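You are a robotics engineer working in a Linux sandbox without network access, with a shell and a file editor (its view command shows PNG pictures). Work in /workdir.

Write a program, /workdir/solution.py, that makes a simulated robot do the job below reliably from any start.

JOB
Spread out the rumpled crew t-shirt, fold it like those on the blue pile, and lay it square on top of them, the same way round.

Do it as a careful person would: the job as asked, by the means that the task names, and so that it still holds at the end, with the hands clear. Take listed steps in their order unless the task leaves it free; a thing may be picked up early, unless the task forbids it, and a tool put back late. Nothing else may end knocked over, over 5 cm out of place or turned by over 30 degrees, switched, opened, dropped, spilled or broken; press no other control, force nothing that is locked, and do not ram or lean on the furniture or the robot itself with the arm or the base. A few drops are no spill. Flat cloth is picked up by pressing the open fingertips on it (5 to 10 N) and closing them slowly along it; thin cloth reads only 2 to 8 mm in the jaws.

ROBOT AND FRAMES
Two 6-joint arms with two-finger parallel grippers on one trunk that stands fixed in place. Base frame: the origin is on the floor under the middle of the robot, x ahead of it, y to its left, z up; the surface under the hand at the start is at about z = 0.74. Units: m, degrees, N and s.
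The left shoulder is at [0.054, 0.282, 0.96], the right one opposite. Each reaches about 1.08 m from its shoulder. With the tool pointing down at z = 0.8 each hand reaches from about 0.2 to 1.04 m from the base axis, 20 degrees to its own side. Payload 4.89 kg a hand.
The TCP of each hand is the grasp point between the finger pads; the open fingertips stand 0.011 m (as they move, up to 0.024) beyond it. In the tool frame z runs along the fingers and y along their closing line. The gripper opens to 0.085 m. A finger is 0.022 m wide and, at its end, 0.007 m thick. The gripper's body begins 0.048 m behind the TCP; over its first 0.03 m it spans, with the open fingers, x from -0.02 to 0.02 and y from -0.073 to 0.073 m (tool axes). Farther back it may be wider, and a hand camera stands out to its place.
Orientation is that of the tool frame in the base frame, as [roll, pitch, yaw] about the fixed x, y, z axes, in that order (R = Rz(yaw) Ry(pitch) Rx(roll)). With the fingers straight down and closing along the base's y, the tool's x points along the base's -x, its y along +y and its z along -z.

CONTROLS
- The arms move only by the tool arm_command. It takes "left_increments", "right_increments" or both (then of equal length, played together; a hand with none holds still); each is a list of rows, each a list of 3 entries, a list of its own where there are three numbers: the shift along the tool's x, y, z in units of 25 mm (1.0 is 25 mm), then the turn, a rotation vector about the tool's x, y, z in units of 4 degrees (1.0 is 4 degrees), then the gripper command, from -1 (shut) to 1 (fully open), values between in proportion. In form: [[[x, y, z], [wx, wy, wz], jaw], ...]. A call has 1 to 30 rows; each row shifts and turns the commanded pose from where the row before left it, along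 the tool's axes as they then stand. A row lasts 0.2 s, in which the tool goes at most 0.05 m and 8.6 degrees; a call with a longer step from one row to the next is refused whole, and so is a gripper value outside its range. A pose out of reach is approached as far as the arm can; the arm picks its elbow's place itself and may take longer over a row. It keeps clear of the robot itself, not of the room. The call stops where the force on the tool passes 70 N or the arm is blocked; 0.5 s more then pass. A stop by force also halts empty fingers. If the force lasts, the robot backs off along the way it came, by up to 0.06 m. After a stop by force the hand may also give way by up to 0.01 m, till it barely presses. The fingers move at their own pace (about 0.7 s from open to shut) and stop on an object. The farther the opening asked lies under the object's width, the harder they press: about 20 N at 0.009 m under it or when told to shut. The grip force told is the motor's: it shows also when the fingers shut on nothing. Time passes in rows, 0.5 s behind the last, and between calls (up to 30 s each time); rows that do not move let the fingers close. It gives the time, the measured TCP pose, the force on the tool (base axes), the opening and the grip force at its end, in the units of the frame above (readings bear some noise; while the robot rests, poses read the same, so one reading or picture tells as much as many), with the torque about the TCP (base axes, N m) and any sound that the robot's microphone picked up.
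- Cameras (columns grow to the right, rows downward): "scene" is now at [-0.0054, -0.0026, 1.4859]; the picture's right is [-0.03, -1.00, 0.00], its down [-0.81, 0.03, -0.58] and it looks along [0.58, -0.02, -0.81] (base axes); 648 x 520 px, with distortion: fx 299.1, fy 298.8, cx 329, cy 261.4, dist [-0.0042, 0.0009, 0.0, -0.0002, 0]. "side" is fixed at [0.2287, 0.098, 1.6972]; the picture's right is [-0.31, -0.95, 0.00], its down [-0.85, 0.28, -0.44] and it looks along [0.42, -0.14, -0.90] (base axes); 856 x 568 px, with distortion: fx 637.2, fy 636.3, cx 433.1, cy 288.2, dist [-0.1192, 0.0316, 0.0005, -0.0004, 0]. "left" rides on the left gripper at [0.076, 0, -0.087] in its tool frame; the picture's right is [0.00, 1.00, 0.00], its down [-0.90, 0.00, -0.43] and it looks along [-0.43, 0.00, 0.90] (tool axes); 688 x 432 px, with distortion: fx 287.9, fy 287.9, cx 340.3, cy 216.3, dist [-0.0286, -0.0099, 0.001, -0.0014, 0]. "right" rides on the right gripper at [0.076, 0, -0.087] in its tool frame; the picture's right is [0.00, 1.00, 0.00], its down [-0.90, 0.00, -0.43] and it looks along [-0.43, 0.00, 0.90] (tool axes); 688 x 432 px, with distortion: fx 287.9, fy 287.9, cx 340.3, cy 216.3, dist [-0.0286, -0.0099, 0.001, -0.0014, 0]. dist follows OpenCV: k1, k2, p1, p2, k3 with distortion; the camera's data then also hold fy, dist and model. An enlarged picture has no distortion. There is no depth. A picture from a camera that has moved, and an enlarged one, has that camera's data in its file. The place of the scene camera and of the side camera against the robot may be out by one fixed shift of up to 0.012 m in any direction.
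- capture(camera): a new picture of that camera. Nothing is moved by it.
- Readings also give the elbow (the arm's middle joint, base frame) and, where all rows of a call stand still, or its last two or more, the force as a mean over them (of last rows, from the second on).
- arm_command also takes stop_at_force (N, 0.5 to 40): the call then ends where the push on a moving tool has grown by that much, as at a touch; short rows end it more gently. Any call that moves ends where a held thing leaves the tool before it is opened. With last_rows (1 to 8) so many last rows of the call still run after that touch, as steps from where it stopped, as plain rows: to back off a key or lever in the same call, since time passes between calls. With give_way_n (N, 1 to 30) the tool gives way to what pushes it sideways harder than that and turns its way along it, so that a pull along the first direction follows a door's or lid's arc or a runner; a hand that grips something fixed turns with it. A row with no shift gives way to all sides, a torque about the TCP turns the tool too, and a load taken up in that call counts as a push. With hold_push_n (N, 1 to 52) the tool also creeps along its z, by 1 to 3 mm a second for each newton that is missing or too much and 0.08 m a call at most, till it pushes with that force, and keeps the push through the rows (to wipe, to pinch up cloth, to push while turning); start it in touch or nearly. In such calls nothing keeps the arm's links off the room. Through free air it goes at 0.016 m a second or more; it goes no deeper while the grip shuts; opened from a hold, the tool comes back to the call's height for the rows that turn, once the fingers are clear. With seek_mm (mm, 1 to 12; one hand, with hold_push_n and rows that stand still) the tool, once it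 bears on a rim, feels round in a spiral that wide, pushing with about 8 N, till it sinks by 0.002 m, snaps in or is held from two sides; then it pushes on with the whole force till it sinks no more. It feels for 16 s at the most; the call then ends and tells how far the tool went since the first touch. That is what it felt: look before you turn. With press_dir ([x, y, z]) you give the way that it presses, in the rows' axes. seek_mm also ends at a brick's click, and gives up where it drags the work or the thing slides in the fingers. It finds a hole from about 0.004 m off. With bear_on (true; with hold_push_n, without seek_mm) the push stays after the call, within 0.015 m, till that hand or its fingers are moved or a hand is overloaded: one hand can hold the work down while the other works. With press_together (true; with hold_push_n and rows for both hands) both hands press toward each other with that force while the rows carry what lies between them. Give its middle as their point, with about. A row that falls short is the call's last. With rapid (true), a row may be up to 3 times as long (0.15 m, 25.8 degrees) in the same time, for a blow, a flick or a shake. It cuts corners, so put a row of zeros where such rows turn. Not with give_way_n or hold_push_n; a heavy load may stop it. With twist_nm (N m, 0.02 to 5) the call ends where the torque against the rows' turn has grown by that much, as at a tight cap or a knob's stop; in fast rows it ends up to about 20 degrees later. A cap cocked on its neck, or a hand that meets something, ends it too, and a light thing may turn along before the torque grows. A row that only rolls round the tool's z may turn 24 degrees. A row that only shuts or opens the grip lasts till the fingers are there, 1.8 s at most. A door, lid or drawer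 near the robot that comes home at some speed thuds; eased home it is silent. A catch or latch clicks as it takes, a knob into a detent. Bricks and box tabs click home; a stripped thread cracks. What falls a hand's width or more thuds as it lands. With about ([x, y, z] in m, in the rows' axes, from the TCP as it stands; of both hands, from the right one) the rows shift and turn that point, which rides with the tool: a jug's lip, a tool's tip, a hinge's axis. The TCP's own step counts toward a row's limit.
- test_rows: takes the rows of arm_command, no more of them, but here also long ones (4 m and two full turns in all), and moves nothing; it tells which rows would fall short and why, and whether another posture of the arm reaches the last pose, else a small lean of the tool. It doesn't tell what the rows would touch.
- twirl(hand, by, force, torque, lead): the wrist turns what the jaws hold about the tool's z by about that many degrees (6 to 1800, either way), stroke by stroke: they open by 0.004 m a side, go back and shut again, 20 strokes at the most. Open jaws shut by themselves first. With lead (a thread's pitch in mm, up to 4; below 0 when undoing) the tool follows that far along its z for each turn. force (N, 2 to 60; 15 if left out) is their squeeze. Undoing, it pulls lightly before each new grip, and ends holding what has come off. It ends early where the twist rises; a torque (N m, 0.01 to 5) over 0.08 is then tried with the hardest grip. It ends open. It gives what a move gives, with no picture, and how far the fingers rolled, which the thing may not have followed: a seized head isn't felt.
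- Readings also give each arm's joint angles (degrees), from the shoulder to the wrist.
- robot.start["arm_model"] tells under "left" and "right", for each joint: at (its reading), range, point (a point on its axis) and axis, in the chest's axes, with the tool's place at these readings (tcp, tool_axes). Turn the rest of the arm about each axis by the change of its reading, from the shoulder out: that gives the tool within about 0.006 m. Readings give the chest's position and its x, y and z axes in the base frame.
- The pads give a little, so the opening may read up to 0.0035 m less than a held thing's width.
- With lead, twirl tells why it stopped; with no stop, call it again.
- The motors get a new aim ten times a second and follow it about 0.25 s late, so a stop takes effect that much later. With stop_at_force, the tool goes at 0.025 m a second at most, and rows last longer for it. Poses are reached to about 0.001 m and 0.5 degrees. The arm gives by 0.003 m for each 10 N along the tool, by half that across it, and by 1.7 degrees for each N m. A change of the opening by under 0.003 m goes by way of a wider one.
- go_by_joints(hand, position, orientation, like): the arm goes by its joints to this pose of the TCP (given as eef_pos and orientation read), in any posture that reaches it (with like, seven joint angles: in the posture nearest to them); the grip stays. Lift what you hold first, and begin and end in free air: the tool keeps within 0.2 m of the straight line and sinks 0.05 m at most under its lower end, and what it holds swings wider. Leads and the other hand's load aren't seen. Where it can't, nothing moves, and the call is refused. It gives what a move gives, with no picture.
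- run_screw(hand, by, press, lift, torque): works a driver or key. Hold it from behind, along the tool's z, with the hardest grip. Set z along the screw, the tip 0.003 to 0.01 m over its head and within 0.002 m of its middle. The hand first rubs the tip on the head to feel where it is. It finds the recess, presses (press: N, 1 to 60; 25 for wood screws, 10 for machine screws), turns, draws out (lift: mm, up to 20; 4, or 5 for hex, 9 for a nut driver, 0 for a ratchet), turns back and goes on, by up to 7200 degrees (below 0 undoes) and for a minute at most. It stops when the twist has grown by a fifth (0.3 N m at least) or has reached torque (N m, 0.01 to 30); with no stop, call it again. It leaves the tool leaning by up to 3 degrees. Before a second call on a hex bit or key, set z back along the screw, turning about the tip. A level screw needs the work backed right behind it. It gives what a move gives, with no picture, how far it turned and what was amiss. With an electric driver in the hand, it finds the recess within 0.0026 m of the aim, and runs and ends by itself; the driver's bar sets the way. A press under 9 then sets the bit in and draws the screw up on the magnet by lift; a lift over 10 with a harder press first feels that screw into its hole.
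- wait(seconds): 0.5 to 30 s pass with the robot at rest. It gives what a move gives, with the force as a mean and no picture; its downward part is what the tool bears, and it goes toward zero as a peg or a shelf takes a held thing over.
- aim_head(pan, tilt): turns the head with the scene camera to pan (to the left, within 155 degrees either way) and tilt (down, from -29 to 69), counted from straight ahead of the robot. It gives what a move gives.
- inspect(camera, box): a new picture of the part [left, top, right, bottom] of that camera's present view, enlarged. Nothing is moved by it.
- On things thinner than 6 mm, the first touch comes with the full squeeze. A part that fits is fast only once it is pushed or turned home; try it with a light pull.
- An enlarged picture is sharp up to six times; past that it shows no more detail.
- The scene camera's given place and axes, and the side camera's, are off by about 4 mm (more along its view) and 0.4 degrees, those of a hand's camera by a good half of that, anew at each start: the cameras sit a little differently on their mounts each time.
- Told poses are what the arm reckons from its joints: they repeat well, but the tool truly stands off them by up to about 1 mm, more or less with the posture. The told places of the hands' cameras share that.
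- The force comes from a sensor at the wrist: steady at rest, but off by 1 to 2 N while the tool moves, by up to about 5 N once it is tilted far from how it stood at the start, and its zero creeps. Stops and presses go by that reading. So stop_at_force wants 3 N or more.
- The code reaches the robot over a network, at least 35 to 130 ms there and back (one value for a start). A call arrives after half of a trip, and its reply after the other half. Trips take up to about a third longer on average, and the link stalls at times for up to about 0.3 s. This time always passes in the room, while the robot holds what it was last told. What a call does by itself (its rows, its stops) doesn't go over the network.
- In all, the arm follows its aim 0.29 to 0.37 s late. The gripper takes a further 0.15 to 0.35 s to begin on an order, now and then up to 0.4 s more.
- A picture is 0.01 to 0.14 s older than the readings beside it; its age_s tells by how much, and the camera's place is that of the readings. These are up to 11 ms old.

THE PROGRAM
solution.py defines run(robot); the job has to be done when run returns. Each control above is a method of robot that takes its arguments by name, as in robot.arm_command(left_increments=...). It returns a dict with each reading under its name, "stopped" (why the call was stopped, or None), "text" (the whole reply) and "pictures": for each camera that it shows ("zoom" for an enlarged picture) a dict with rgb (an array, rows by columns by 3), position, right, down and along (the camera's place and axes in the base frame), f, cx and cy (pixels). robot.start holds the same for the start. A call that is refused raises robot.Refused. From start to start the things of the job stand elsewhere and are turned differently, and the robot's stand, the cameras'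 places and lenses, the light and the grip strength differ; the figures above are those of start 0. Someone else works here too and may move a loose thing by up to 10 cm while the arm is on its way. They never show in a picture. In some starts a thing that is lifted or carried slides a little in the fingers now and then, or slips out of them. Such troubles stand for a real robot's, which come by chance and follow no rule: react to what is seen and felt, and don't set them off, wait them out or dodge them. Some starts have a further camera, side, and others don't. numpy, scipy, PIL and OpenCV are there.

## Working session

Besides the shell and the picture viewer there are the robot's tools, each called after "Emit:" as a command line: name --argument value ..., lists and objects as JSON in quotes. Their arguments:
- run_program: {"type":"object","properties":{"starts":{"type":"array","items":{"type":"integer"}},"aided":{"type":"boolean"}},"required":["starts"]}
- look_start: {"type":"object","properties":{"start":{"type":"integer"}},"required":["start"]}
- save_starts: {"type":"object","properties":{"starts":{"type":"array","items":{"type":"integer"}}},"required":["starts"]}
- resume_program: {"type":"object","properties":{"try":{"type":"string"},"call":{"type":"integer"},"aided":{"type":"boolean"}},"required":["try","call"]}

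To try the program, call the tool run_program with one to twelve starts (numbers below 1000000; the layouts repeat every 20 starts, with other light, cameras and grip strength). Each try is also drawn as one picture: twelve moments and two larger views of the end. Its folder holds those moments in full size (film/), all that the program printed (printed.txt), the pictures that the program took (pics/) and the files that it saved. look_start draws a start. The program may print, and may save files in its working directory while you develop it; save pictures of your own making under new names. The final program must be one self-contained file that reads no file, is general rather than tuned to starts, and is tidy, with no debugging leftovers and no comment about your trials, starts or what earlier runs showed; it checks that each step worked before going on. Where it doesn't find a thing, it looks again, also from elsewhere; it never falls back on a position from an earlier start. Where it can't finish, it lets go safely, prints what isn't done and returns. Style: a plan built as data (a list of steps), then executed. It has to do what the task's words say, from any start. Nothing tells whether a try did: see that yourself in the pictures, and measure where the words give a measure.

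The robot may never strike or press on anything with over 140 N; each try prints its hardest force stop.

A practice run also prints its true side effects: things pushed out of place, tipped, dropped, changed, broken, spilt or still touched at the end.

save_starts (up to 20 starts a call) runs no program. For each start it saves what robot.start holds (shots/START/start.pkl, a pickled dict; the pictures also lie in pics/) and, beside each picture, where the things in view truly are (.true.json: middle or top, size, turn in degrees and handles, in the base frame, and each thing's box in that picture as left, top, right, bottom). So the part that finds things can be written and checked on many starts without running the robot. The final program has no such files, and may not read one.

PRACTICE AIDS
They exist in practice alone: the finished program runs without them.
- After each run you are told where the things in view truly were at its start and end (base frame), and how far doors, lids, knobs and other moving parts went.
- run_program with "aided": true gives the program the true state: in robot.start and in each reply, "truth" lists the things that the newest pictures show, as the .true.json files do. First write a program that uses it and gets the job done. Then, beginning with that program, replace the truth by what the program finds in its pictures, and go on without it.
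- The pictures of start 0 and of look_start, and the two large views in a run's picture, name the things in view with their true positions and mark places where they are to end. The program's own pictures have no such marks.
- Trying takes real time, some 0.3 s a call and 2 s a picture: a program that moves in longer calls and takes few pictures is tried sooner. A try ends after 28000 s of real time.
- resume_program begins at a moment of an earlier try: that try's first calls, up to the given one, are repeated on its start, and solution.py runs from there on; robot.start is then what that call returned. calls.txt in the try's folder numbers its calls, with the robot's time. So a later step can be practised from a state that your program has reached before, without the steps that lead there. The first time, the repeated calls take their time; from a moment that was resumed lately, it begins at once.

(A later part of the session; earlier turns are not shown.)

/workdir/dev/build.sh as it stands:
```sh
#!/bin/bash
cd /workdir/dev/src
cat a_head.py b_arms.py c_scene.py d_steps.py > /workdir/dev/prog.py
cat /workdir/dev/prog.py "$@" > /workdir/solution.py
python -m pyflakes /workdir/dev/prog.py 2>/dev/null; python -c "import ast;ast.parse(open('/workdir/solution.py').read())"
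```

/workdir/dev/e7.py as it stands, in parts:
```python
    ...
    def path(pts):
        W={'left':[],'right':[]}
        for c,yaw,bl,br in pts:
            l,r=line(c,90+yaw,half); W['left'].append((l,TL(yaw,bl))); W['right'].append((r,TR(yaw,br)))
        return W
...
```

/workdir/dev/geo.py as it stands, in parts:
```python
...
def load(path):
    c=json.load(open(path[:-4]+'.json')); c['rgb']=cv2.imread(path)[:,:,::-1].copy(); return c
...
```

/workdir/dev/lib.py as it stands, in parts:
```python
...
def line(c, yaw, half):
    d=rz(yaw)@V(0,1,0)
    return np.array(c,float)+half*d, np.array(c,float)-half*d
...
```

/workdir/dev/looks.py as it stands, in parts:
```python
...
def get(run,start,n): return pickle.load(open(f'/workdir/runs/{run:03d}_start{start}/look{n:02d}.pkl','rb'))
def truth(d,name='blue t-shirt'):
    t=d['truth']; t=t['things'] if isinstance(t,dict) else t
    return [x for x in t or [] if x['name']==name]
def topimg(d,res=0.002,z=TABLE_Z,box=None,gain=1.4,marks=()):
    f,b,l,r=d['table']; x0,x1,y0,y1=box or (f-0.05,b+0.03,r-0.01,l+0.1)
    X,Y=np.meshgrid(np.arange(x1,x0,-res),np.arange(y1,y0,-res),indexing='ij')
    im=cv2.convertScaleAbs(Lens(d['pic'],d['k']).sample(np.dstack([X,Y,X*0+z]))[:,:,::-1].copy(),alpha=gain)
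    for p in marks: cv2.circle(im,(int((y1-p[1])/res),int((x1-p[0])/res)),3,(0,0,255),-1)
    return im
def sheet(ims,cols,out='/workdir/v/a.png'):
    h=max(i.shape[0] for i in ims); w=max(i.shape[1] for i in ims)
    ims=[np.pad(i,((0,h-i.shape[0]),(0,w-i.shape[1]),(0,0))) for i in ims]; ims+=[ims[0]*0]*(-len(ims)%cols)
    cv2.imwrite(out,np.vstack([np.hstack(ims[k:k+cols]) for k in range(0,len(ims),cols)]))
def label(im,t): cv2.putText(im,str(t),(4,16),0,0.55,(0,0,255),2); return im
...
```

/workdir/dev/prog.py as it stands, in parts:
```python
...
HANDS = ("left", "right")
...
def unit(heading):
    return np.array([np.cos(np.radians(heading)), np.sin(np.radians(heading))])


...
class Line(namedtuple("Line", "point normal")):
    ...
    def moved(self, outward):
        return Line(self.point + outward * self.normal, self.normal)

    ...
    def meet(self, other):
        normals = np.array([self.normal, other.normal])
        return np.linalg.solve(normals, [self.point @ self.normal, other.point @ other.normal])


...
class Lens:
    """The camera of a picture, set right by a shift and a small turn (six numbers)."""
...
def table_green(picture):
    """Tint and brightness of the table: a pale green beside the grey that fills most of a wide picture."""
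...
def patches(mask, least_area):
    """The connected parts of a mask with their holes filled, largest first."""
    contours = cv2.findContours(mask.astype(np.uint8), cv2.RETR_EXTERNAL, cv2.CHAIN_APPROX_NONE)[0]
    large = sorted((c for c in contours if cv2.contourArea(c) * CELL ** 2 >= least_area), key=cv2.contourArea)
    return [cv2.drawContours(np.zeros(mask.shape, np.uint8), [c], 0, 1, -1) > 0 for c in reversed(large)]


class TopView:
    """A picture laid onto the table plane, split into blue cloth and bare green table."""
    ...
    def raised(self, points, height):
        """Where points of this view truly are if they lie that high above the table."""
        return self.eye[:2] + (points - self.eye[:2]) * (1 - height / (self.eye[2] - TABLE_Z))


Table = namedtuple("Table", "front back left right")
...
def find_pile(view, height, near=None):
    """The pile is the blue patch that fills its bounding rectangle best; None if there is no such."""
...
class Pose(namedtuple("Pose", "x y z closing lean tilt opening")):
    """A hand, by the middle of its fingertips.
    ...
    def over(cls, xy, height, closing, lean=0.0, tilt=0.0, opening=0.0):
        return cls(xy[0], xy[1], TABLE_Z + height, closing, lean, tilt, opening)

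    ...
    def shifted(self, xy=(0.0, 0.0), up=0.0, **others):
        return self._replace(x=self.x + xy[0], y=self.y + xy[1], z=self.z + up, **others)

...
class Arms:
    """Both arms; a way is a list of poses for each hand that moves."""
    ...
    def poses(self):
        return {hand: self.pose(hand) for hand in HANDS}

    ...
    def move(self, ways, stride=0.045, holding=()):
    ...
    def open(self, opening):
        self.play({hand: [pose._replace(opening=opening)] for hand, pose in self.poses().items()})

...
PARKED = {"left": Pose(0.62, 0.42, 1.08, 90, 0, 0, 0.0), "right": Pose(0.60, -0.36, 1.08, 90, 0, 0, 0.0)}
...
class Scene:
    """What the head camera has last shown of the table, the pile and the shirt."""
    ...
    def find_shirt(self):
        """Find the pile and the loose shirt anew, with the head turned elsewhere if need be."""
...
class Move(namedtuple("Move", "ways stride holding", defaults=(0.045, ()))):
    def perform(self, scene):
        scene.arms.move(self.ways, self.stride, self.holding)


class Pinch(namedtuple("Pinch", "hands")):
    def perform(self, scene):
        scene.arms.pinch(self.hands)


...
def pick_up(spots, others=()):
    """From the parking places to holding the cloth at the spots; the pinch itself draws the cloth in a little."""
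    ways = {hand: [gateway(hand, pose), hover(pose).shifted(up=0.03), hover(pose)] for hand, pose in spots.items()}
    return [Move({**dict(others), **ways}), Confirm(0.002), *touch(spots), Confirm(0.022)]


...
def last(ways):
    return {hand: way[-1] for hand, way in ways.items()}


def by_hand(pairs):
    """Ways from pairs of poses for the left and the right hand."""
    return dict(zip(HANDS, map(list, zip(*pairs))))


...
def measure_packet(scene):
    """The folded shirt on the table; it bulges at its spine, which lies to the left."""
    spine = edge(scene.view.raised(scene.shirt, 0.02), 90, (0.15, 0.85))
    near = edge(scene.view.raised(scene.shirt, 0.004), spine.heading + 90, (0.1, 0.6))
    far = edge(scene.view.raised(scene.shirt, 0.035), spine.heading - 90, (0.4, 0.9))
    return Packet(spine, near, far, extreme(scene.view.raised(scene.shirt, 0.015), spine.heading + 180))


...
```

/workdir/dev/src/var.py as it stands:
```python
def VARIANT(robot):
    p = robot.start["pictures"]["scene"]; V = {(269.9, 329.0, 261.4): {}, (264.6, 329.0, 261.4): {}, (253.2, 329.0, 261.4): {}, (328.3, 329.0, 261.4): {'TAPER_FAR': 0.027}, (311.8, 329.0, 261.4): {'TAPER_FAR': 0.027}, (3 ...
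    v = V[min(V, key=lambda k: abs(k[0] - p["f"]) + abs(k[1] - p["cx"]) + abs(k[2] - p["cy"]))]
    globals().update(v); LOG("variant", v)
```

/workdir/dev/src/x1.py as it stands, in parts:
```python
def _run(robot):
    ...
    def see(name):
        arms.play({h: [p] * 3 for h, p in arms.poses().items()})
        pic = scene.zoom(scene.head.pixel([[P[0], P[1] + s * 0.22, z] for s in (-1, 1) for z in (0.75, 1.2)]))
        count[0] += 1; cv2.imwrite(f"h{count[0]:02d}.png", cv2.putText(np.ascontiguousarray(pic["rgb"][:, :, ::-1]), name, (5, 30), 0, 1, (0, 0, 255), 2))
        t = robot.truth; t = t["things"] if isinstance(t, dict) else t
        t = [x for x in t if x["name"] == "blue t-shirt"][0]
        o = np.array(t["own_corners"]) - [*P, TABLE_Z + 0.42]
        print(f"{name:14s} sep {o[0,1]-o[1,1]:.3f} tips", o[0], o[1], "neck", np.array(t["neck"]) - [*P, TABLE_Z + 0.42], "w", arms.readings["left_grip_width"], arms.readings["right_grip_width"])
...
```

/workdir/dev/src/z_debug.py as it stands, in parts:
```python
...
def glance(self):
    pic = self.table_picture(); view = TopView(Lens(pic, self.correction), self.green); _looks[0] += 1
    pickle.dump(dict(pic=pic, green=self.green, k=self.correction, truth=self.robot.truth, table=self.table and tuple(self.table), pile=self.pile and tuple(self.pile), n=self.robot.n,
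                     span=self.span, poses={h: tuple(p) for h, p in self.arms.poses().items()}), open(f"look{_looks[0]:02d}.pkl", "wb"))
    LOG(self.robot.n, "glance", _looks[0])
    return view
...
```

View /workdir/v/a.png

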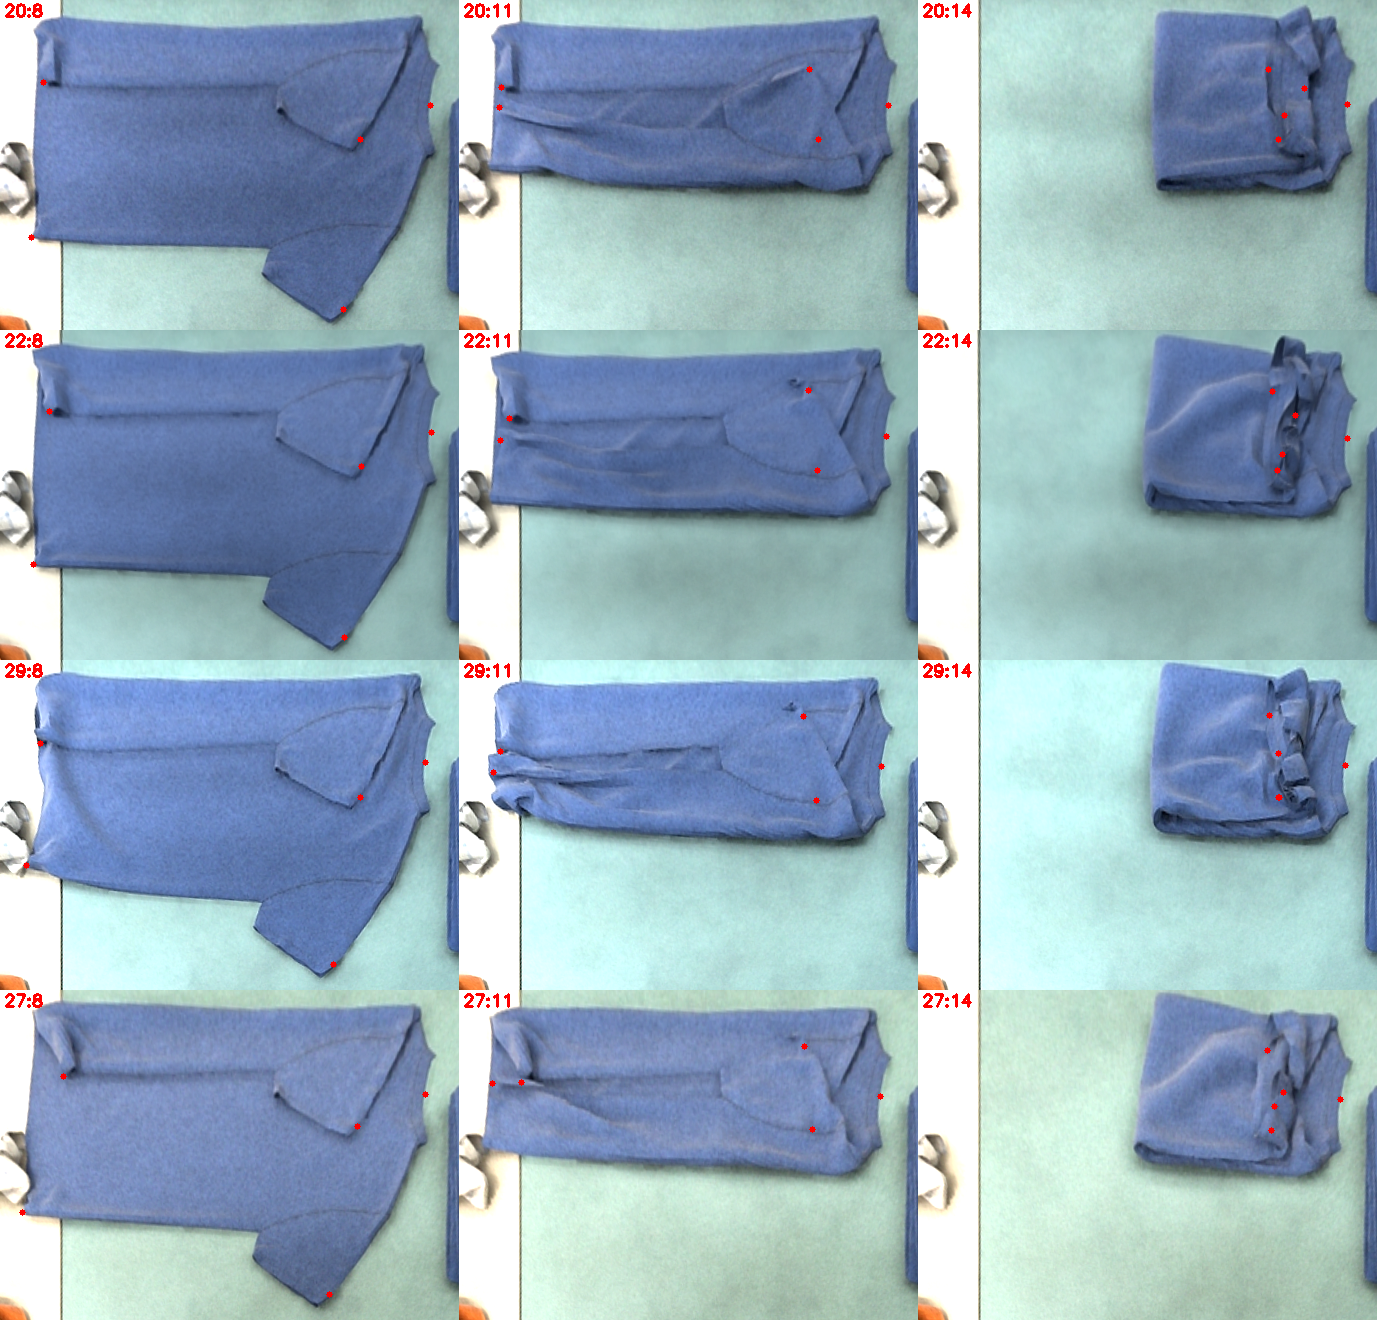

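```bash
cd /workdir/dev; cat > src/x2.py <<'E'

def _run(robot):
    arms = Arms(robot); scene = Scene(robot, arms)
    arms.aim = {"left": Pose(0, 0, 0, 90, 0, 0, 0.0), "right": Pose(0, 0, 0, 270, 0, 0, 0.0)}
    held = arms.poses()
    scene.head = Lens(robot.capture(camera="scene")["pictures"]["scene"]); scene.green = table_green(scene.head.picture)
    scene.correction = np.array([-0.011, -0.003, -0.003, -0.003, 0.001, 0]); scene.table = Table(0.302, 0.9965, 0.3876, -0.594)
    span = np.linalg.norm(held["left"].xy - held["right"].xy); start = (held["left"].xy + held["right"].xy) / 2
    def both(place, height, yaw, tilts=(0, 0), r=1.0):
        arm = (1 + r * (K - 1)) * span / 2 * unit(180 + yaw); place = np.array(place)
        return [Pose.over(place + arm, height, 90 + yaw, held["left"].lean + r * ROLL[0], tilts[0]),
                Pose.over(place - arm, height, 270 + yaw, held["right"].lean + r * ROLL[1], tilts[1])]
    yaw = held["left"].closing - 90
    def at(depth, height, tilts, r=1.0): return both((0.346 + depth, -0.08), height, -90, tilts, r)
    ways = by_hand([both(start + (0, -0.04), 0.10, yaw, (-15, 3), 0.5), both(start + (-0.02, -0.14), 0.26, yaw, (-12, 3)),
                    both((0.62, -0.1), 0.39, -15, (-5, 0)), both((0.65, -0.08), 0.39, -50, (15, -10)),
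                    at(0.37, 0.365, (55, -30)), at(0.37, 0.325, (55, -30)), at(0.342, 0.27, (50, -30)), at(0.28, 0.215, (43, -25)),
                    at(0.085, 0.045, (30, -10), END), at(0.033, 0.03, (20, 3), END)])
    arms.move(ways, STRIDE, HANDS)
    ends = last(ways); arms.open(0.035); along = unit(0)
    arms.move({"left": [ends["left"].shifted(-0.02 * along, up=up, opening=0.035) for up in (0.02, 0.1)] + [PARKED["left"]],
               "right": [ends["right"].shifted(-0.015 * along, up=up, tilt=10, opening=0.035) for up in (0.02, 0.1)] + [PARKED["right"]]}, 0.048)
    scene.glance()
E
cat > x2.sh <<'E'
echo "ROLL, K, END, STRIDE = $1" > /workdir/dev/src/var.py; /workdir/dev/build.sh z_debug.py x2.py var.py
E
chmod +x x2.sh; ./x2.sh "(0,0),1.0,0,0.028"
```

```text
(no output)
```

Emit:
resume_program --try "019_start20" --call 81 --aided true

```text
start 20: the program ran to its end; ended at 170 s after 6 calls; force stops 0; side effects: none; picture: runs/024_start20/film.png
truly, at the start (base frame, m): blue t-shirt middle [0.482, 0.02, 0.754], its own corners (two of the hem, then the upper outer ends) [[0.736, -0.156, 0.746], [0.694, 0.237, 0.741], [0.343, 0.274, 0.746], [0.363, -0.187, 0.745]], the middle of its top edge [0.363, 0.033, 0.776], 44% lying open; folded blue t-shirt middle [0.532, -0.419, 0.769], turned -89.0 degrees; folded blue t-shirt middle [0.549, -0.414, 0.749], turned -91.0 degrees
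truly, at the end (base frame, m): blue t-shirt middle [0.504, -0.085, 0.754], its own corners (two of the hem, then the upper outer ends) [[0.659, 0.024, 0.747], [0.627, -0.201, 0.742], [0.544, -0.107, 0.759], [0.6, -0.08, 0.745]], the middle of its top edge [0.689, -0.094, 0.742], 30% lying open; folded blue t-shirt middle [0.532, -0.419, 0.769], turned -89.0 degrees; folded blue t-shirt middle [0.549, -0.414, 0.749], turned -91.0 degrees; white wiping cloth middle [0.554, 0.527, 0.758], its own corners [[0.595, 0.443, 0.741], [0.518, 0.48, 0.741], [0.507, 0.527, 0.741], [0.59, 0.657, 0.741]], 30% lying open
```

```bash
cd /workdir/dev; ./x2.sh "(15,15),0.98,0,0.028"
```

```text
(no output)
```

Emit:
resume_program --try "019_start20" --call 81 --aided true

```text
start 20: the program ran to its end; ended at 170 s after 6 calls; force stops 0; side effects: none; picture: runs/025_start20/film.png
truly, at the start (base frame, m): blue t-shirt middle [0.482, 0.02, 0.754], its own corners (two of the hem, then the upper outer ends) [[0.736, -0.156, 0.746], [0.694, 0.237, 0.741], [0.343, 0.274, 0.746], [0.363, -0.187, 0.745]], the middle of its top edge [0.363, 0.033, 0.776], 44% lying open; folded blue t-shirt middle [0.532, -0.419, 0.769], turned -89.0 degrees; folded blue t-shirt middle [0.549, -0.414, 0.749], turned -91.0 degrees
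truly, at the end (base frame, m): blue t-shirt middle [0.503, -0.084, 0.754], its own corners (two of the hem, then the upper outer ends) [[0.655, -0.001, 0.753], [0.636, -0.181, 0.741], [0.562, -0.081, 0.758], [0.587, -0.089, 0.746]], the middle of its top edge [0.685, -0.099, 0.742], 30% lying open; folded blue t-shirt middle [0.532, -0.419, 0.769], turned -89.0 degrees; folded blue t-shirt middle [0.549, -0.414, 0.749], turned -91.0 degrees; white wiping cloth middle [0.554, 0.527, 0.758], its own corners [[0.595, 0.443, 0.741], [0.518, 0.48, 0.741], [0.507, 0.527, 0.741], [0.59, 0.657, 0.741]], 30% lying open
```

```bash
cd /workdir/dev; cat > /tmp/x2v.py <<'E'
import sys; sys.path.insert(0,'/workdir/dev')
from looks import *
ims=[]
for r in map(int,sys.argv[1:]):
    d=pickle.load(open(glob.glob(f'/workdir/runs/{r:03d}_start*/look01.pkl')[0],'rb')); t=truth(d)[0]
    im=topimg(d,0.001,0.755,(0.31,0.77,-0.28,0.12),1.7,marks=t['own_corners'][:2]+[t['neck']])
    for y in (-0.08-0.143,-0.08+0.143): cv2.line(im,(int((0.12-y)/0.001),0),(int((0.12-y)/0.001),500),(0,255,255),1)
    ims.append(label(im,r))
    v=TopView(Lens(d['pic'],d['k']),d['green']); m=[p for p in patches(v.cloth,0.05) if abs(v.GRID[p].mean(0)[1]+0.08)<0.1][0]; P=v.raised(v.GRID[m],0.01)
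    print(r,'tips',np.array(t['own_corners'])[:2,1]+0.08,'neck',np.array(t['neck'])[:2]+[0,0.08],'top',t['top_z'],'x',P[:,0].min().round(3),P[:,0].max().round(3))
    print('   L',np.array([P[abs(P[:,0]-x)<0.005,1].max()+0.08 for x in np.arange(0.37,0.66,0.04)]));print('   R',np.array([P[abs(P[:,0]-x)<0.005,1].min()+0.08 for x in np.arange(0.37,0.66,0.04)]))
sheet(ims,min(4,len(ims)))
E
python /tmp/x2v.py 24 25
```

```text
24 tips [ 0.104 -0.121] neck [ 0.689 -0.014] top 0.793 x 0.339 0.702
   L [0.129 0.135 0.137 0.143 0.149 0.155 0.159 0.159]
   R [-0.139 -0.145 -0.155 -0.161 -0.169 -0.171 -0.161 -0.147]
25 tips [ 0.079 -0.101] neck [ 0.685 -0.019] top 0.792 x 0.339 0.702
   L [0.131 0.135 0.137 0.141 0.147 0.153 0.155 0.153]
   R [-0.139 -0.139 -0.147 -0.153 -0.159 -0.161 -0.155 -0.147]
```

View /workdir/v/a.png

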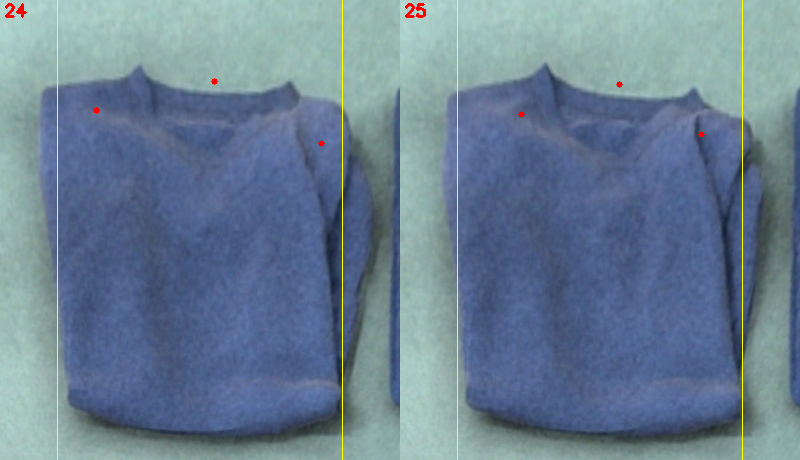

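```bash
cd /workdir/dev; python - <<'E'
s=open('src/x2.py').read()
s=s.replace('''    arms.aim = {"left": Pose(0, 0, 0, 90, 0, 0, 0.0), "right": Pose(0, 0, 0, 270, 0, 0, 0.0)}
    held = arms.poses()
''','')
s=s.replace('''    span = np.linalg''','''    scene.view = scene.glance(); scene.pile = find_pile(scene.view, 0.0395, np.array([0.532, -0.418])); scene.find_shirt()
    packet = measure_packet(scene)
    grips, heading = packet.spine.moved(-0.013), packet.spine.heading
    near, far = packet.near.moved(-INSETS[0]).meet(grips), packet.far.moved(-INSETS[1]).meet(grips)
    for action in pick_up({"left": Pose.over(near, 0, heading, LEANS[0], -15, 0.06), "right": Pose.over(far, 0, heading + 180, LEANS[1], 3, 0.06)}):
        if not isinstance(action, Confirm): action.perform(scene)
    held = arms.poses(); print(held["left"].xy, held["right"].xy, arms.readings["left_grip_width"], arms.readings["right_grip_width"])
    span = np.linalg''')
s=s.replace("(0.346 + depth, -0.08)","(0.346 + depth, -0.08 + (INSETS[1] - INSETS[0]) / 2)")
open('src/x3.py','w').write(s)
E
cat > x3.sh <<'E'
echo "INSETS, LEANS, ROLL, K, END, STRIDE = $1" > /workdir/dev/src/var.py; /workdir/dev/build.sh z_debug.py x3.py var.py
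E
chmod +x x3.sh; ./x3.sh "(0.05,0.05),(20,-25),(0,0),1.0,0,0.028"; sed -i "s#glob.glob(f'/workdir/runs/{r:03d}_start\*/look01.pkl')\[0\]#sorted(glob.glob(f'/workdir/runs/{r:03d}_start*/look*.pkl'))[-1]#" /tmp/x2v.py
```

```text
(no output)
```

Emit:
resume_program --try "019_start20" --call 74 --aided true

```text
start 20: the program ran to its end; ended at 158 s after 8 calls; force stops 0; side effects: crew tee is still touched; picture: runs/026_start20/film.png
truly, at the start (base frame, m): blue t-shirt middle [0.482, 0.02, 0.754], its own corners (two of the hem, then the upper outer ends) [[0.736, -0.156, 0.746], [0.694, 0.237, 0.741], [0.343, 0.274, 0.746], [0.363, -0.187, 0.745]], the middle of its top edge [0.363, 0.033, 0.776], 44% lying open; folded blue t-shirt middle [0.532, -0.419, 0.769], turned -89.0 degrees; folded blue t-shirt middle [0.549, -0.414, 0.749], turned -91.0 degrees
truly, at the end (base frame, m): blue t-shirt middle [0.677, -0.074, 0.813], its own corners (two of the hem, then the upper outer ends) [[0.661, -0.114, 0.769], [0.711, -0.16, 0.767], [0.62, -0.1, 0.747], [0.739, -0.086, 0.762]], the middle of its top edge [0.684, -0.219, 0.742], 17% lying open; folded blue t-shirt middle [0.532, -0.419, 0.769], turned -89.0 degrees; folded blue t-shirt middle [0.549, -0.414, 0.749], turned -91.0 degrees
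[0.599 0.074] [0.761 0.072] 0.0089 0.0076
EXC Trouble('the arms stopped: out of reach at row 8 (row 8: the arm would meet the other arm; short by 0.01 m and 0.0 degrees)')
```

```bash
cd /workdir/dev; ./x3.sh "(0.05,0.05),(20,-25),(15,15),1.0,0,0.028"
```

```text
(no output)
```

Emit:
resume_program --try "019_start20" --call 74 --aided true

```text
start 20: the program ran to its end; ended at 170 s after 12 calls; force stops 0; side effects: none; picture: runs/027_start20/film.png
truly, at the start (base frame, m): blue t-shirt middle [0.482, 0.02, 0.754], its own corners (two of the hem, then the upper outer ends) [[0.736, -0.156, 0.746], [0.694, 0.237, 0.741], [0.343, 0.274, 0.746], [0.363, -0.187, 0.745]], the middle of its top edge [0.363, 0.033, 0.776], 44% lying open; folded blue t-shirt middle [0.532, -0.419, 0.769], turned -89.0 degrees; folded blue t-shirt middle [0.549, -0.414, 0.749], turned -91.0 degrees
truly, at the end (base frame, m): blue t-shirt middle [0.497, -0.084, 0.755], its own corners (two of the hem, then the upper outer ends) [[0.64, -0.055, 0.744], [0.612, -0.145, 0.742], [0.573, -0.039, 0.757], [0.562, -0.128, 0.757]], the middle of its top edge [0.685, -0.093, 0.742], 27% lying open; folded blue t-shirt middle [0.532, -0.419, 0.769], turned -89.0 degrees; folded blue t-shirt middle [0.549, -0.414, 0.749], turned -91.0 degrees; white wiping cloth middle [0.554, 0.527, 0.758], its own corners [[0.595, 0.443, 0.741], [0.518, 0.48, 0.741], [0.507, 0.527, 0.741], [0.59, 0.657, 0.741]], 30% lying open
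[0.601 0.074] [0.762 0.071] 0.0081 0.0076
```

```bash
cd /workdir/dev; ls ../runs | tail -2; python /tmp/x2v.py 24 25 $(ls ../runs | tail -2 | cut -c2-3)
```

```text
026_start20
027_start20
24 tips [ 0.104 -0.121] neck [ 0.689 -0.014] top 0.793 x 0.339 0.702
   L [0.129 0.135 0.137 0.143 0.149 0.155 0.159 0.159]
   R [-0.139 -0.145 -0.155 -0.161 -0.169 -0.171 -0.161 -0.147]
25 tips [ 0.079 -0.101] neck [ 0.685 -0.019] top 0.792 x 0.339 0.702
   L [0.131 0.135 0.137 0.141 0.147 0.153 0.155 0.153]
   R [-0.139 -0.139 -0.147 -0.153 -0.159 -0.161 -0.155 -0.147]
26 tips [-0.056 -0.089] neck [ 0.685 -0.162] top 0.805 x 0.54 0.846Traceback (most recent call last):
  File "/tmp/x2v.py", line 11, in <module>
    print('   L',np.array([P[abs(P[:,0]-x)<0.005,1].max()+0.08 for x in np.arange(0.37,0.66,0.04)]));print('   R',np.array([P[abs(P[:,0]-x)<0.005,1].min()+0.08 for x in np.arange(0.37,0.66,0.04)]))
                           ~~~~~~~~~~~~~~~~~~~~~~~~~~~~^^
    return umr_maximum(a, axis, None, out, keepdims, initial, where)
ValueError: zero-size array to reduction operation maximum which has no identity
```

View /workdir/v/a.png

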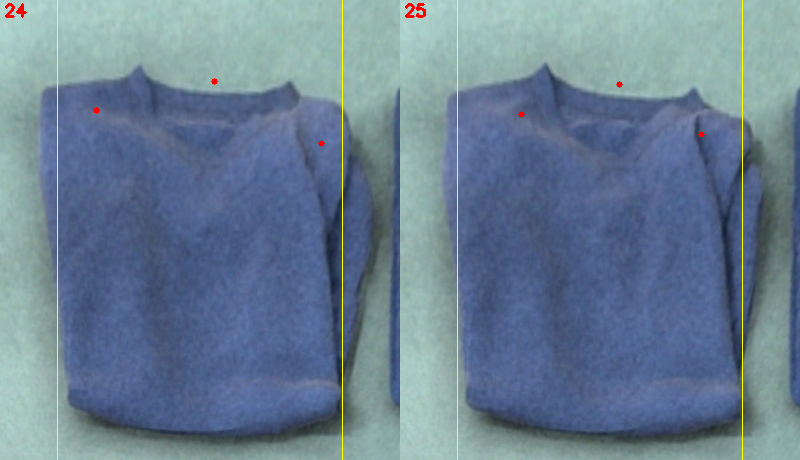

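```bash
cd /workdir/dev; python /tmp/x2v.py 24 25 27
```

```text
24 tips [ 0.104 -0.121] neck [ 0.689 -0.014] top 0.793 x 0.339 0.702
   L [0.129 0.135 0.137 0.143 0.149 0.155 0.159 0.159]
   R [-0.139 -0.145 -0.155 -0.161 -0.169 -0.171 -0.161 -0.147]
25 tips [ 0.079 -0.101] neck [ 0.685 -0.019] top 0.792 x 0.339 0.702
   L [0.131 0.135 0.137 0.141 0.147 0.153 0.155 0.153]
   R [-0.139 -0.139 -0.147 -0.153 -0.159 -0.161 -0.155 -0.147]
27 tips [ 0.025 -0.065] neck [ 0.685 -0.013] top 0.8 x 0.339 0.692
   L [0.131 0.135 0.133 0.133 0.131 0.133 0.135 0.133]
   R [-0.135 -0.133 -0.133 -0.135 -0.135 -0.135 -0.135 -0.131]
```

View /workdir/v/a.png

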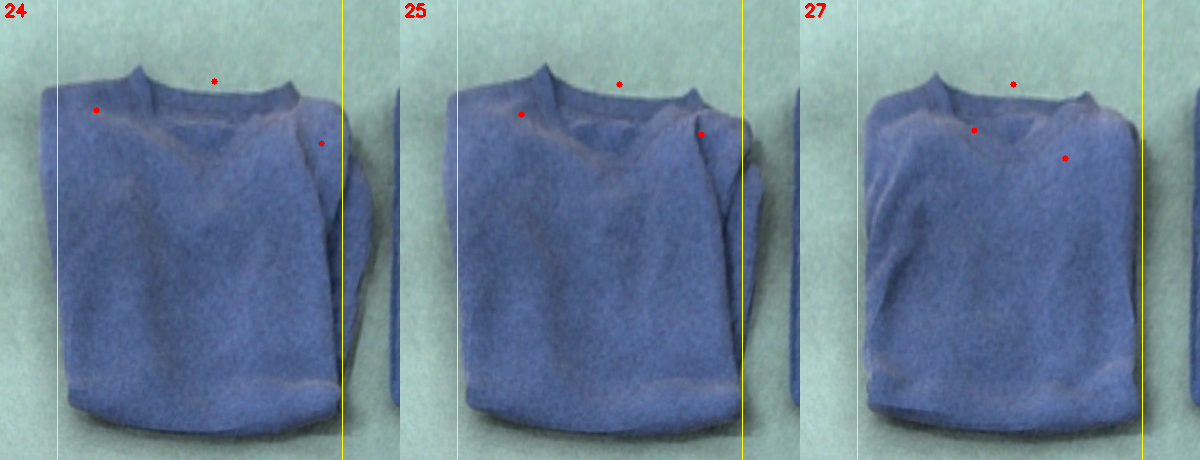

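```bash
cd /workdir/dev; cat reach.py clear.py; sed -n 1,60p kin.py; grep -h "test:" ../runs/019_start{23,63}/log.txt | cut -c1-260 | head -30
```

```text
import sys; sys.path.insert(0,'/workdir/dev')
from looks import *
def lack(h,p):
    R=p.rotation; z=R[:,2]; sg=1 if h=='left' else -1; W=p.tcp-0.242*z-[0.06,0.42*sg,0.96]
    az=np.arctan2(W[1],W[0])+sg*np.arcsin(0.127/np.hypot(*W[:2])); n=np.array([-np.sin(az),np.cos(az),0]); a=np.cross(z,n); a/=np.linalg.norm(a)
    P=W-0.1*a; n6=np.cross(a,z); q6=np.degrees(np.arctan2(np.cross(n6,R[:,1])@-z,n6@R[:,1])); g=p.closing-90-np.degrees(az); q6=g+(q6-g+180)%360-180
    return np.hypot(P[0]*np.cos(az)+P[1]*np.sin(az),P[2])-0.8165,q6
from geo import load
class Fake:
    def __init__(s): s.p=dict(PARKED); s.q={h:None for h in HANDS}
    def poses(s): return dict(s.p)
    def short(s,stages):
        now=dict(s.p); worst={h:(0,None) for h in HANDS}; q=dict(s.q)
        for ways in stages:
            pcs=divide(now,ways,0.15,30)
            for h,ps in pcs.items():
                for p in ps:
                    e,q6=lack(h,p); e=max(e,0); a=500*(abs(q6)>175)
                    if e+a/500>worst[h][0]: worst[h]=(e+a/500,p)
                now[h]=ps[-1]
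        return worst,now,q
def trial(sc,stage):
    for i,acts in enumerate(stage(sc)):
        w,now,q=sc.arms.short([a.ways for a in acts if isinstance(a,Move)])
        if max(v[0] for v in w.values())<0.002:
            sc.arms.p,sc.arms.q=now,q; print('  ',stage.__name__,'option',i,*[f'{h[0]} {np.array(p[:6]).round(2)}' for h,p in now.items()]); return True
    print('  ',stage.__name__,'FAILS',*[f'{h[0]} {v[0]:.3f} {np.array(v[1][:6]).round(2)}' for h,v in w.items() if v[0]>0.002]); return False
def shifted(d,dx,ds,dy=0):
    sc=scene_of(d); t=sc.table
    sc.table=Table(t.front+dx,t.back+dx,t.left+dy,t.right+dy); sc.pile=sc.pile._replace(centre=sc.pile.centre+[dx,dy]); sc.shirt=sc.shirt+[ds,dy]; sc.arms=Fake()
    sc.glance=lambda:None
    return sc
import prog; prog_follow=prog.follow_pile
if __name__=='__main__':
  d4=dict(get(15,0,4)); d4['pic']=load('../runs/008_start0/pics/072_zoom.png')
  for dx,dy in [tuple(map(float,a.split(','))) for a in sys.argv[1:]]:
    print('stand',dx,dy)
    for step,d,ds in zip(PLAN,(get(15,14,1),get(15,14,4),get(15,14,7),get(15,14,10),d4),(dx,min(dx,0.12),min(dx,0.14),min(dx,0.14),min(dx,0.14))):
        prog.follow_pile=prog_follow; sc=shifted(d,dx,ds,dy); prog.follow_pile=lambda v,p:p
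        for st in step.stages:
            if not trial(sc,st): break
import sys; sys.path.insert(0,'/workdir/dev')
from looks import *
import kin
def segs(h,pose,q0=None):
    q,e,a=kin.ik(h,pose.tcp,pose.rotation,q0); tcp,R,P=kin.fk(h,q); z=R[:,2]
    m=kin.AM[h]
    W=tcp-0.242*z   # wrist 2 / tool axis crossing
    S={'fore':(P[3],P[4],0.05),'w1':(P[4],P[5],0.055),'w2':(P[5],W,0.055),'w3':(W-0.05*z,W+0.1*z,0.045),'grip':(W+0.1*z,tcp-0.08*z,0.04),
       'bar':(tcp-0.065*z-0.055*R[:,1],tcp-0.065*z+0.055*R[:,1],0.02),'cam':(tcp-0.1*z+0.03*R[:,0],tcp-0.095*z+0.076*R[:,0],0.022),'tip':(tcp-0.05*z,tcp+0.012*z,0.014)}
    return S,q,e
def dist(a,b):
    t=np.linspace(0,1,15)[:,None]; A=a[0]+t*(a[1]-a[0]); B=b[0]+t*(b[1]-b[0])
    return np.linalg.norm(A[:,None]-B[None],axis=-1).min()-a[2]-b[2]
def clearance(l,r,ql=None,qr=None):
    L,ql,el=segs('left',l,ql); R,qr,er=segs('right',r,qr)
    return min((dist(L[a],R[b]),a,b) for a in L for b in R),ql,qr
if __name__=='__main__':
    print(np.array(kin.AM['left']['point']),np.array(kin.AM['left']['axis']),kin.AM['left']['tcp'])
    for run,s,n in ((19,30,11),(19,20,11)):
        sc=scene_of(get(run,s,n))
        acts=next(fold_hem_up(sc)); w=[a for a in acts if isinstance(a,Move)][2].ways
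        ql=qr=None
        for l,r in zip(w['left'],w['right']):
            c,ql,qr=clearance(l,r,ql,qr); print(s,np.round(l[:5],2),np.round(r[:5],2),round(c[0],3),c[1:],qr.round(0))
import numpy as np, pickle
from scipy.spatial.transform import Rotation as Rot
from scipy.optimize import least_squares
AM=pickle.load(open('/workdir/shots/0/start.pkl','rb'))['arm_model']
C=np.array([0,0,0.96])
def fk(h,q):
    m=AM[h]; R=np.eye(3); t=np.zeros(3); pts=[]
    for i in range(7):
        p=np.array(m['point'][i]); a=np.array(m['axis'][i])
        pts.append(R@p+t+C)
        if i==2: continue
        Q=Rot.from_rotvec(a/np.linalg.norm(a)*np.radians(q[i]-m['at'][i])).as_matrix()
        t=R@(p-Q@p)+t; R=R@Q
    return R@np.array(m['tcp'])+t+C, R@np.array(m['tool_axes']).T, np.array(pts)
def ik(h,p,R,q0=None):
    m=AM[h]; q0=np.array(m['at'] if q0 is None else q0,float); rg=np.array(m['range'],float); rg[2]=[-1,1]
    def f(q):
        a,B,_=fk(h,q); return np.r_[(a-p)*10,Rot.from_matrix(B@R.T).as_rotvec()]
    r=least_squares(f,np.clip(q0,rg[:,0]+1e-3,rg[:,1]-1e-3),bounds=(rg[:,0],rg[:,1]),x_scale=50)
    return r.x,np.linalg.norm(r.fun[:3])/10,np.degrees(np.linalg.norm(r.fun[3:]))
if __name__=='__main__':
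    from lib import *
    for h,p,R in [('right',[0.36,-0.52,0.82],down()),('right',[0.66,-0.54,0.82],down()),('right',[0.5,-0.52,1.15],down()),('right',[0.36,-0.54,1.15],down()),('right',[0.36,-0.54,1.15],rx(-25)@down()),('right',[0.66,-0.54,.82],rx(-25)@down()),('left',[0.66,-0.29,0.82],down()),('left',[0.72,-0.32,1.15],rx(-30)@down())]:
        q,e,a=ik(h,np.array(p),R); print(h,p,q,round(e,4),round(a,1)); print(fk(h,q)[2][[1,3,4,5,6]].round(3).tolist())
23    test: left hand would fall short: row 9, 10, 11 (row 9: joint 3 at its end (1 is at the shoulder); short by 0.048 m and 0.0 degrees; no clear posture reaches the last pose from here) right hand would fall short: row 9, 10, 11 (row 9: joint 3 at its end (
24    test: left hand would fall short: row 9, 10, 11 (row 9: joint 3 at its end (1 is at the shoulder); short by 0.028 m and 0.0 degrees; no clear posture reaches the last pose from here) right hand would fall short: row 9, 10, 11 (row 9: joint 3 at its end (
25    test: left hand would fall short: row 9, 10, 11 (row 9: joint 3 at its end (1 is at the shoulder); short by 0.008 m and 0.0 degrees; no clear posture reaches the last pose from here) right hand would fall short: row 9, 10, 11 (row 9: joint 3 at its end (
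26    test: right hand would fall short: row 9, 10, 11 (row 9: joint 3 at its end (1 is at the shoulder); short by 0.012 m and 0.0 degrees; no clear posture reaches the last pose from here)
35    test: left hand would fall short: row 9, 10 (row 9: joint 3 at its end (1 is at the shoulder); short by 0.026 m and 1.0 degrees; no clear posture reaches the last pose from here)
36    test: left hand would fall short: row 10 (row 10: joint 3 at its end (1 is at the shoulder); short by 0.008 m and 0.0 degrees; no clear posture reaches the last pose from here)
50    test: right hand would fall short: row 11, 12 (row 11: joint 3 at its end (1 is at the shoulder); short by 0.014 m and 0.0 degrees; no clear posture reaches the last pose from here; it does with the tool turned by [0.0, -30.0, 0.0] degrees about the base
70    test: left hand would fall short: row 8, 9, 10, 11, 12, 13, 14, 15, 16, 17, 18 (row 8: joint 3 at its end (1 is at the shoulder); short by 0.04 m and 1.0 degrees; no clear posture reaches the last pose from here) right hand would fall short: row 2, 3, 4,
71    test: left hand would fall short: row 8, 9, 10, 11, 12, 13, 14, 15, 16, 17, 18 (row 8: joint 3 at its end (1 is at the shoulder); short by 0.03 m and 2.0 degrees; no clear posture reaches the last pose from here) right hand would fall short: row 2, 3, 4,
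72    test: left hand would fall short: row 17, 18 (row 17: joint 3 at its end (1 is at the shoulder); short by 0.01 m and 0.0 degrees; no clear posture reaches the last pose from here) right hand would fall short: row 2, 3, 4, 5 (row 2: joint 3 at its end (1 
73    test: right hand would fall short: row 2, 3, 4, 5 (row 2: joint 3 at its end (1 is at the shoulder); short by 0.01 m and 1.0 degrees; another posture of the arm reaches the last pose)
74    test: right hand would fall short: row 2, 3, 4, 5 (row 2: joint 3 at its end (1 is at the shoulder); short by 0.005 m and 1.0 degrees; another posture of the arm reaches the last pose)
78    test: left hand would fall short: row 8, 9, 10, 11, 12, 13, 14, 15, 16, 17, 18 (row 8: joint 3 at its end (1 is at the shoulder); short by 0.04 m and 1.0 degrees; no clear posture reaches the last pose from here) right hand would fall short: row 2, 3, 4,
79    test: left hand would fall short: row 8, 9, 10, 11, 12, 13, 14, 15, 16, 17, 18 (row 8: joint 3 at its end (1 is at the shoulder); short by 0.03 m and 2.0 degrees; no clear posture reaches the last pose from here) right hand would fall short: row 2, 3, 4,
80    test: left hand would fall short: row 17, 18 (row 17: joint 3 at its end (1 is at the shoulder); short by 0.01 m and 0.0 degrees; no clear posture reaches the last pose from here) right hand would fall short: row 2, 3, 4, 5 (row 2: joint 3 at its end (1 
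81    test: right hand would fall short: row 2, 3, 4, 5 (row 2: joint 3 at its end (1 is at the shoulder); short by 0.01 m and 1.0 degrees; another posture of the arm reaches the last pose)
82    test: right hand would fall short: row 2, 3, 4, 5 (row 2: joint 3 at its end (1 is at the shoulder); short by 0.005 m and 1.0 degrees; another posture of the arm reaches the last pose)
86    test: left hand would fall short: row 8, 9, 10, 11, 12, 13, 14, 15, 16, 17, 18 (row 8: joint 3 at its end (1 is at the shoulder); short by 0.04 m and 1.0 degrees; no clear posture reaches the last pose from here) right hand would fall short: row 2, 3, 4,
87    test: left hand would fall short: row 8, 9, 10, 11, 12, 13, 14, 15, 16, 17, 18 (row 8: joint 3 at its end (1 is at the shoulder); short by 0.03 m and 2.0 degrees; no clear posture reaches the last pose from here) right hand would fall short: row 2, 3, 4,
88    test: left hand would fall short: row 17, 18 (row 17: joint 3 at its end (1 is at the shoulder); short by 0.01 m and 0.0 degrees; no clear posture reaches the last pose from here) right hand would fall short: row 2, 3, 4, 5 (row 2: joint 3 at its end (1 
89    test: right hand would fall short: row 2, 3, 4, 5 (row 2: joint 3 at its end (1 is at the shoulder); short by 0.01 m and 1.0 degrees; another posture of the arm reaches the last pose)
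90    test: right hand would fall short: row 2, 3, 4, 5 (row 2: joint 3 at its end (1 is at the shoulder); short by 0.005 m and 1.0 degrees; another posture of the arm reaches the last pose)
94    test: left hand would fall short: row 8, 9, 10, 11, 12, 13, 14, 15, 16, 17, 18 (row 8: joint 3 at its end (1 is at the shoulder); short by 0.04 m and 1.0 degrees; no clear posture reaches the last pose from here) right hand would fall short: row 2, 3, 4,
95    test: left hand would fall short: row 8, 9, 10, 11, 12, 13, 14, 15, 16, 17, 18 (row 8: joint 3 at its end (1 is at the shoulder); short by 0.03 m and 2.0 degrees; no clear posture reaches the last pose from here) right hand would fall short: row 2, 3, 4,
96    test: left hand would fall short: row 17, 18 (row 17: joint 3 at its end (1 is at the shoulder); short by 0.01 m and 0.0 degrees; no clear posture reaches the last pose from here) right hand would fall short: row 2, 3, 4, 5 (row 2: joint 3 at its end (1 
97    test: right hand would fall short: row 2, 3, 4, 5 (row 2: joint 3 at its end (1 is at the shoulder); short by 0.01 m and 1.0 degrees; another posture of the arm reaches the last pose)
98    test: right hand would fall short: row 2, 3, 4, 5 (row 2: joint 3 at its end (1 is at the shoulder); short by 0.005 m and 1.0 degrees; another posture of the arm reaches the last pose)
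102    test: left hand would fall short: row 8, 9, 10, 11, 12, 13, 14, 15, 16, 17, 18 (row 8: joint 3 at its end (1 is at the shoulder); short by 0.04 m and 1.0 degrees; no clear posture reaches the last pose from here) right hand would fall short: row 2, 3, 4
103    test: left hand would fall short: row 8, 9, 10, 11, 12, 13, 14, 15, 16, 17, 18 (row 8: joint 3 at its end (1 is at the shoulder); short by 0.03 m and 2.0 degrees; no clear posture reaches the last pose from here) right hand would fall short: row 2, 3, 4
104    test: left hand would fall short: row 17, 18 (row 17: joint 3 at its end (1 is at the shoulder); short by 0.01 m and 0.0 degrees; no clear posture reaches the last pose from here) right hand would fall short: row 2, 3, 4, 5 (row 2: joint 3 at its end (1
```

```bash
cd /workdir/dev; python - <<'E'
from looks import *
ims=[]
for s in (23,63):
    for n in (4,7,8,11):
        d=get(19,s,n); f=d['table'][0]; l=d['table'][2]
        t=truth(d)[0]
        ims.append(label(topimg(d,0.0023,0.745,(f-0.03,f+0.72,l-0.68,l+0.12),1.7,marks=t['own_corners']+[t['neck']]),f'{s}:{n}'))
sheet(ims,4)
E
cut -c1-170 ../runs/019_start23/log.txt | sed -n 18,50p
```

```text
24    test: left hand would fall short: row 9, 10, 11 (row 9: joint 3 at its end (1 is at the shoulder); short by 0.028 m and 0.0 degrees; no clear posture reaches the la
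25    test: left hand would fall short: row 9, 10, 11 (row 9: joint 3 at its end (1 is at the shoulder); short by 0.008 m and 0.0 degrees; no clear posture reaches the la
26    test: right hand would fall short: row 9, 10, 11 (row 9: joint 3 at its end (1 is at the shoulder); short by 0.012 m and 0.0 degrees; no clear posture reaches the l
28 [34.1|312] n=30 L [0.459 0.285 1.062] F=[-0.7 -0.9 -1. ] w=4.4 R [ 0.459 -0.121  1.06 ] F=[-0.6  0.5 -0.1] w=6.0 
29 [36.7|355] n=5 L [0.561 0.286 0.873] F=[ 0.1  0.2 -1. ] w=4.4 R [ 0.56  -0.123  0.873] F=[-0.7  0.5 -0.9] w=6.0 
30 [40.4|446] n=14 L [1.072 0.284 0.79 ] F=[1.  0.2 0.6] w=4.0 R [ 1.072 -0.123  0.79 ] F=[-0.3  0.4  0.4] w=6.0 
31 [42.8|479] n=1 L [1.072 0.286 0.79 ] F=[1.5 0.3 0.3] w=30.0 R [ 1.073 -0.123  0.791] F=[-0.1  0.9  0.2] w=30.0 
32 [44.2|490] n=3 L [1.078 0.286 0.852] F=[ 1.5 -0.2  0.2] w=30.0 R [ 1.078 -0.124  0.851] F=[0.3 1.1 0.4] w=30.0 
33 [48.1|494] n=15 L [0.619 0.418 1.103] F=[ 0.7 -0.3  0.3] w=0.0 R [ 0.6   -0.36   1.105] F=[-1.  1.  0.] w=0.0 
34 glance 4
== grip_first_crease from call 34
35    test: left hand would fall short: row 9, 10 (row 9: joint 3 at its end (1 is at the shoulder); short by 0.026 m and 1.0 degrees; no clear posture reaches the last p
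36    test: left hand would fall short: row 10 (row 10: joint 3 at its end (1 is at the shoulder); short by 0.008 m and 0.0 degrees; no clear posture reaches the last pos
38 [52.6|501] n=16 L [0.875 0.42  0.922] F=[ 0.5 -0.3  0.3] w=40.4 R [0.514 0.217 0.839] F=[-0.1  0.5  0.1] w=40.4 
39 glance 5
40 [54.0|507] n=2 L [0.875 0.42  0.922] F=[ 0.9 -0.6  0.9] w=40.4 R [0.514 0.217 0.774] F=[-0.7  0.6  0. ] w=40.4 
41 [55.7|524] n=5 L [0.875 0.42  0.922] F=[ 0.6 -0.1  0.2] w=40.4 R [0.514 0.217 0.765] F=[-0.7 -0.3  4.4] w=40.4 
42 [57.4|542] n=2 L [0.875 0.42  0.922] F=[ 0.6 -0.3 -0.1] w=40.4 R [0.514 0.217 0.766] F=[ 0.7 -0.6  6.1] w=3.6 
43 glance 6
44 [60.5|580] n=11 L [0.875 0.42  0.922] F=[ 0.6 -0.2 -0.6] w=40.4 R [0.524 0.066 0.84 ] F=[-0.7  0.9 -0.2] w=3.6 
45 glance 7
46 [62.9|613] n=7 L [1.026 0.193 0.829] F=[ 0.7  0.  -0.1] w=40.4 R [0.524 0.066 0.84 ] F=[-0.5  1.  -0.3] w=3.6 
47 [64.1|628] n=2 L [1.044 0.193 0.772] F=[ 0.4  0.3 -0.4] w=40.4 R [0.524 0.066 0.84 ] F=[-0.7  0.8 -0.2] w=3.6 
48 [65.8|648] n=5 L [1.048 0.193 0.767] F=[0.1 0.1 3.7] w=40.4 R [0.524 0.066 0.84 ] F=[-0.3  0.8 -0.6] w=3.6 
49 [68.4|681] n=2 L [1.049 0.194 0.768] F=[ 1.3 -0.1  6.4] w=5.2 R [0.524 0.066 0.84 ] F=[-0.3  0.6 -0.5] w=3.6 
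== turn_over from call 49
50    test: right hand would fall short: row 11, 12 (row 11: joint 3 at its end (1 is at the shoulder); short by 0.014 m and 0.0 degrees; no clear posture reaches the las
52 [74.2|778] n=24 L [0.493 0.396 1.242] F=[ 0.9 -0.6 -0.9] w=4.4 R [ 0.49  -0.211  1.242] F=[-0.3  1.7 -0.6] w=3.2 
53 [79.9|860] n=24 L [0.943 0.397 0.782] F=[ 0.3 -0.3  0.8] w=4.4 R [ 0.944 -0.213  0.782] F=[-0.9  1.3  0.1] w=3.2 
54 [81.2|878] n=1 L [0.943 0.397 0.782] F=[0.1 0.2 0.6] w=25.6 R [ 0.944 -0.213  0.782] F=[-0.3  0.7 -0.2] w=25.2 
55 [82.6|890] n=3 L [0.964 0.396 0.841] F=[ 0.4  0.4 -0.3] w=25.6 R [ 0.964 -0.211  0.842] F=[ 0.1  0.6 -0.1] w=25.2 
56 [86.3|893] n=14 L [0.62  0.42  1.104] F=[0.3 0.1 0.5] w=0.0 R [ 0.601 -0.362  1.103] F=[-0.9  0.5  0. ] w=0.0 
57 glance 8Traceback (most recent call last):
  File "<stdin>", line 5, in <module>
  File "/workdir/dev/looks.py", line 4, in get
    def get(run,start,n): return pickle.load(open(f'/workdir/runs/{run:03d}_start{start}/look{n:02d}.pkl','rb'))
                                             ~~~~^^^^^^^^^^^^^^^^^^^^^^^^^^^^^^^^^^^^^^^^^^^^^^^^^^^^^^^^^^^^^^
FileNotFoundError: [Errno 2] No such file or directory: '/workdir/runs/019_start63/look11.pkl'
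```

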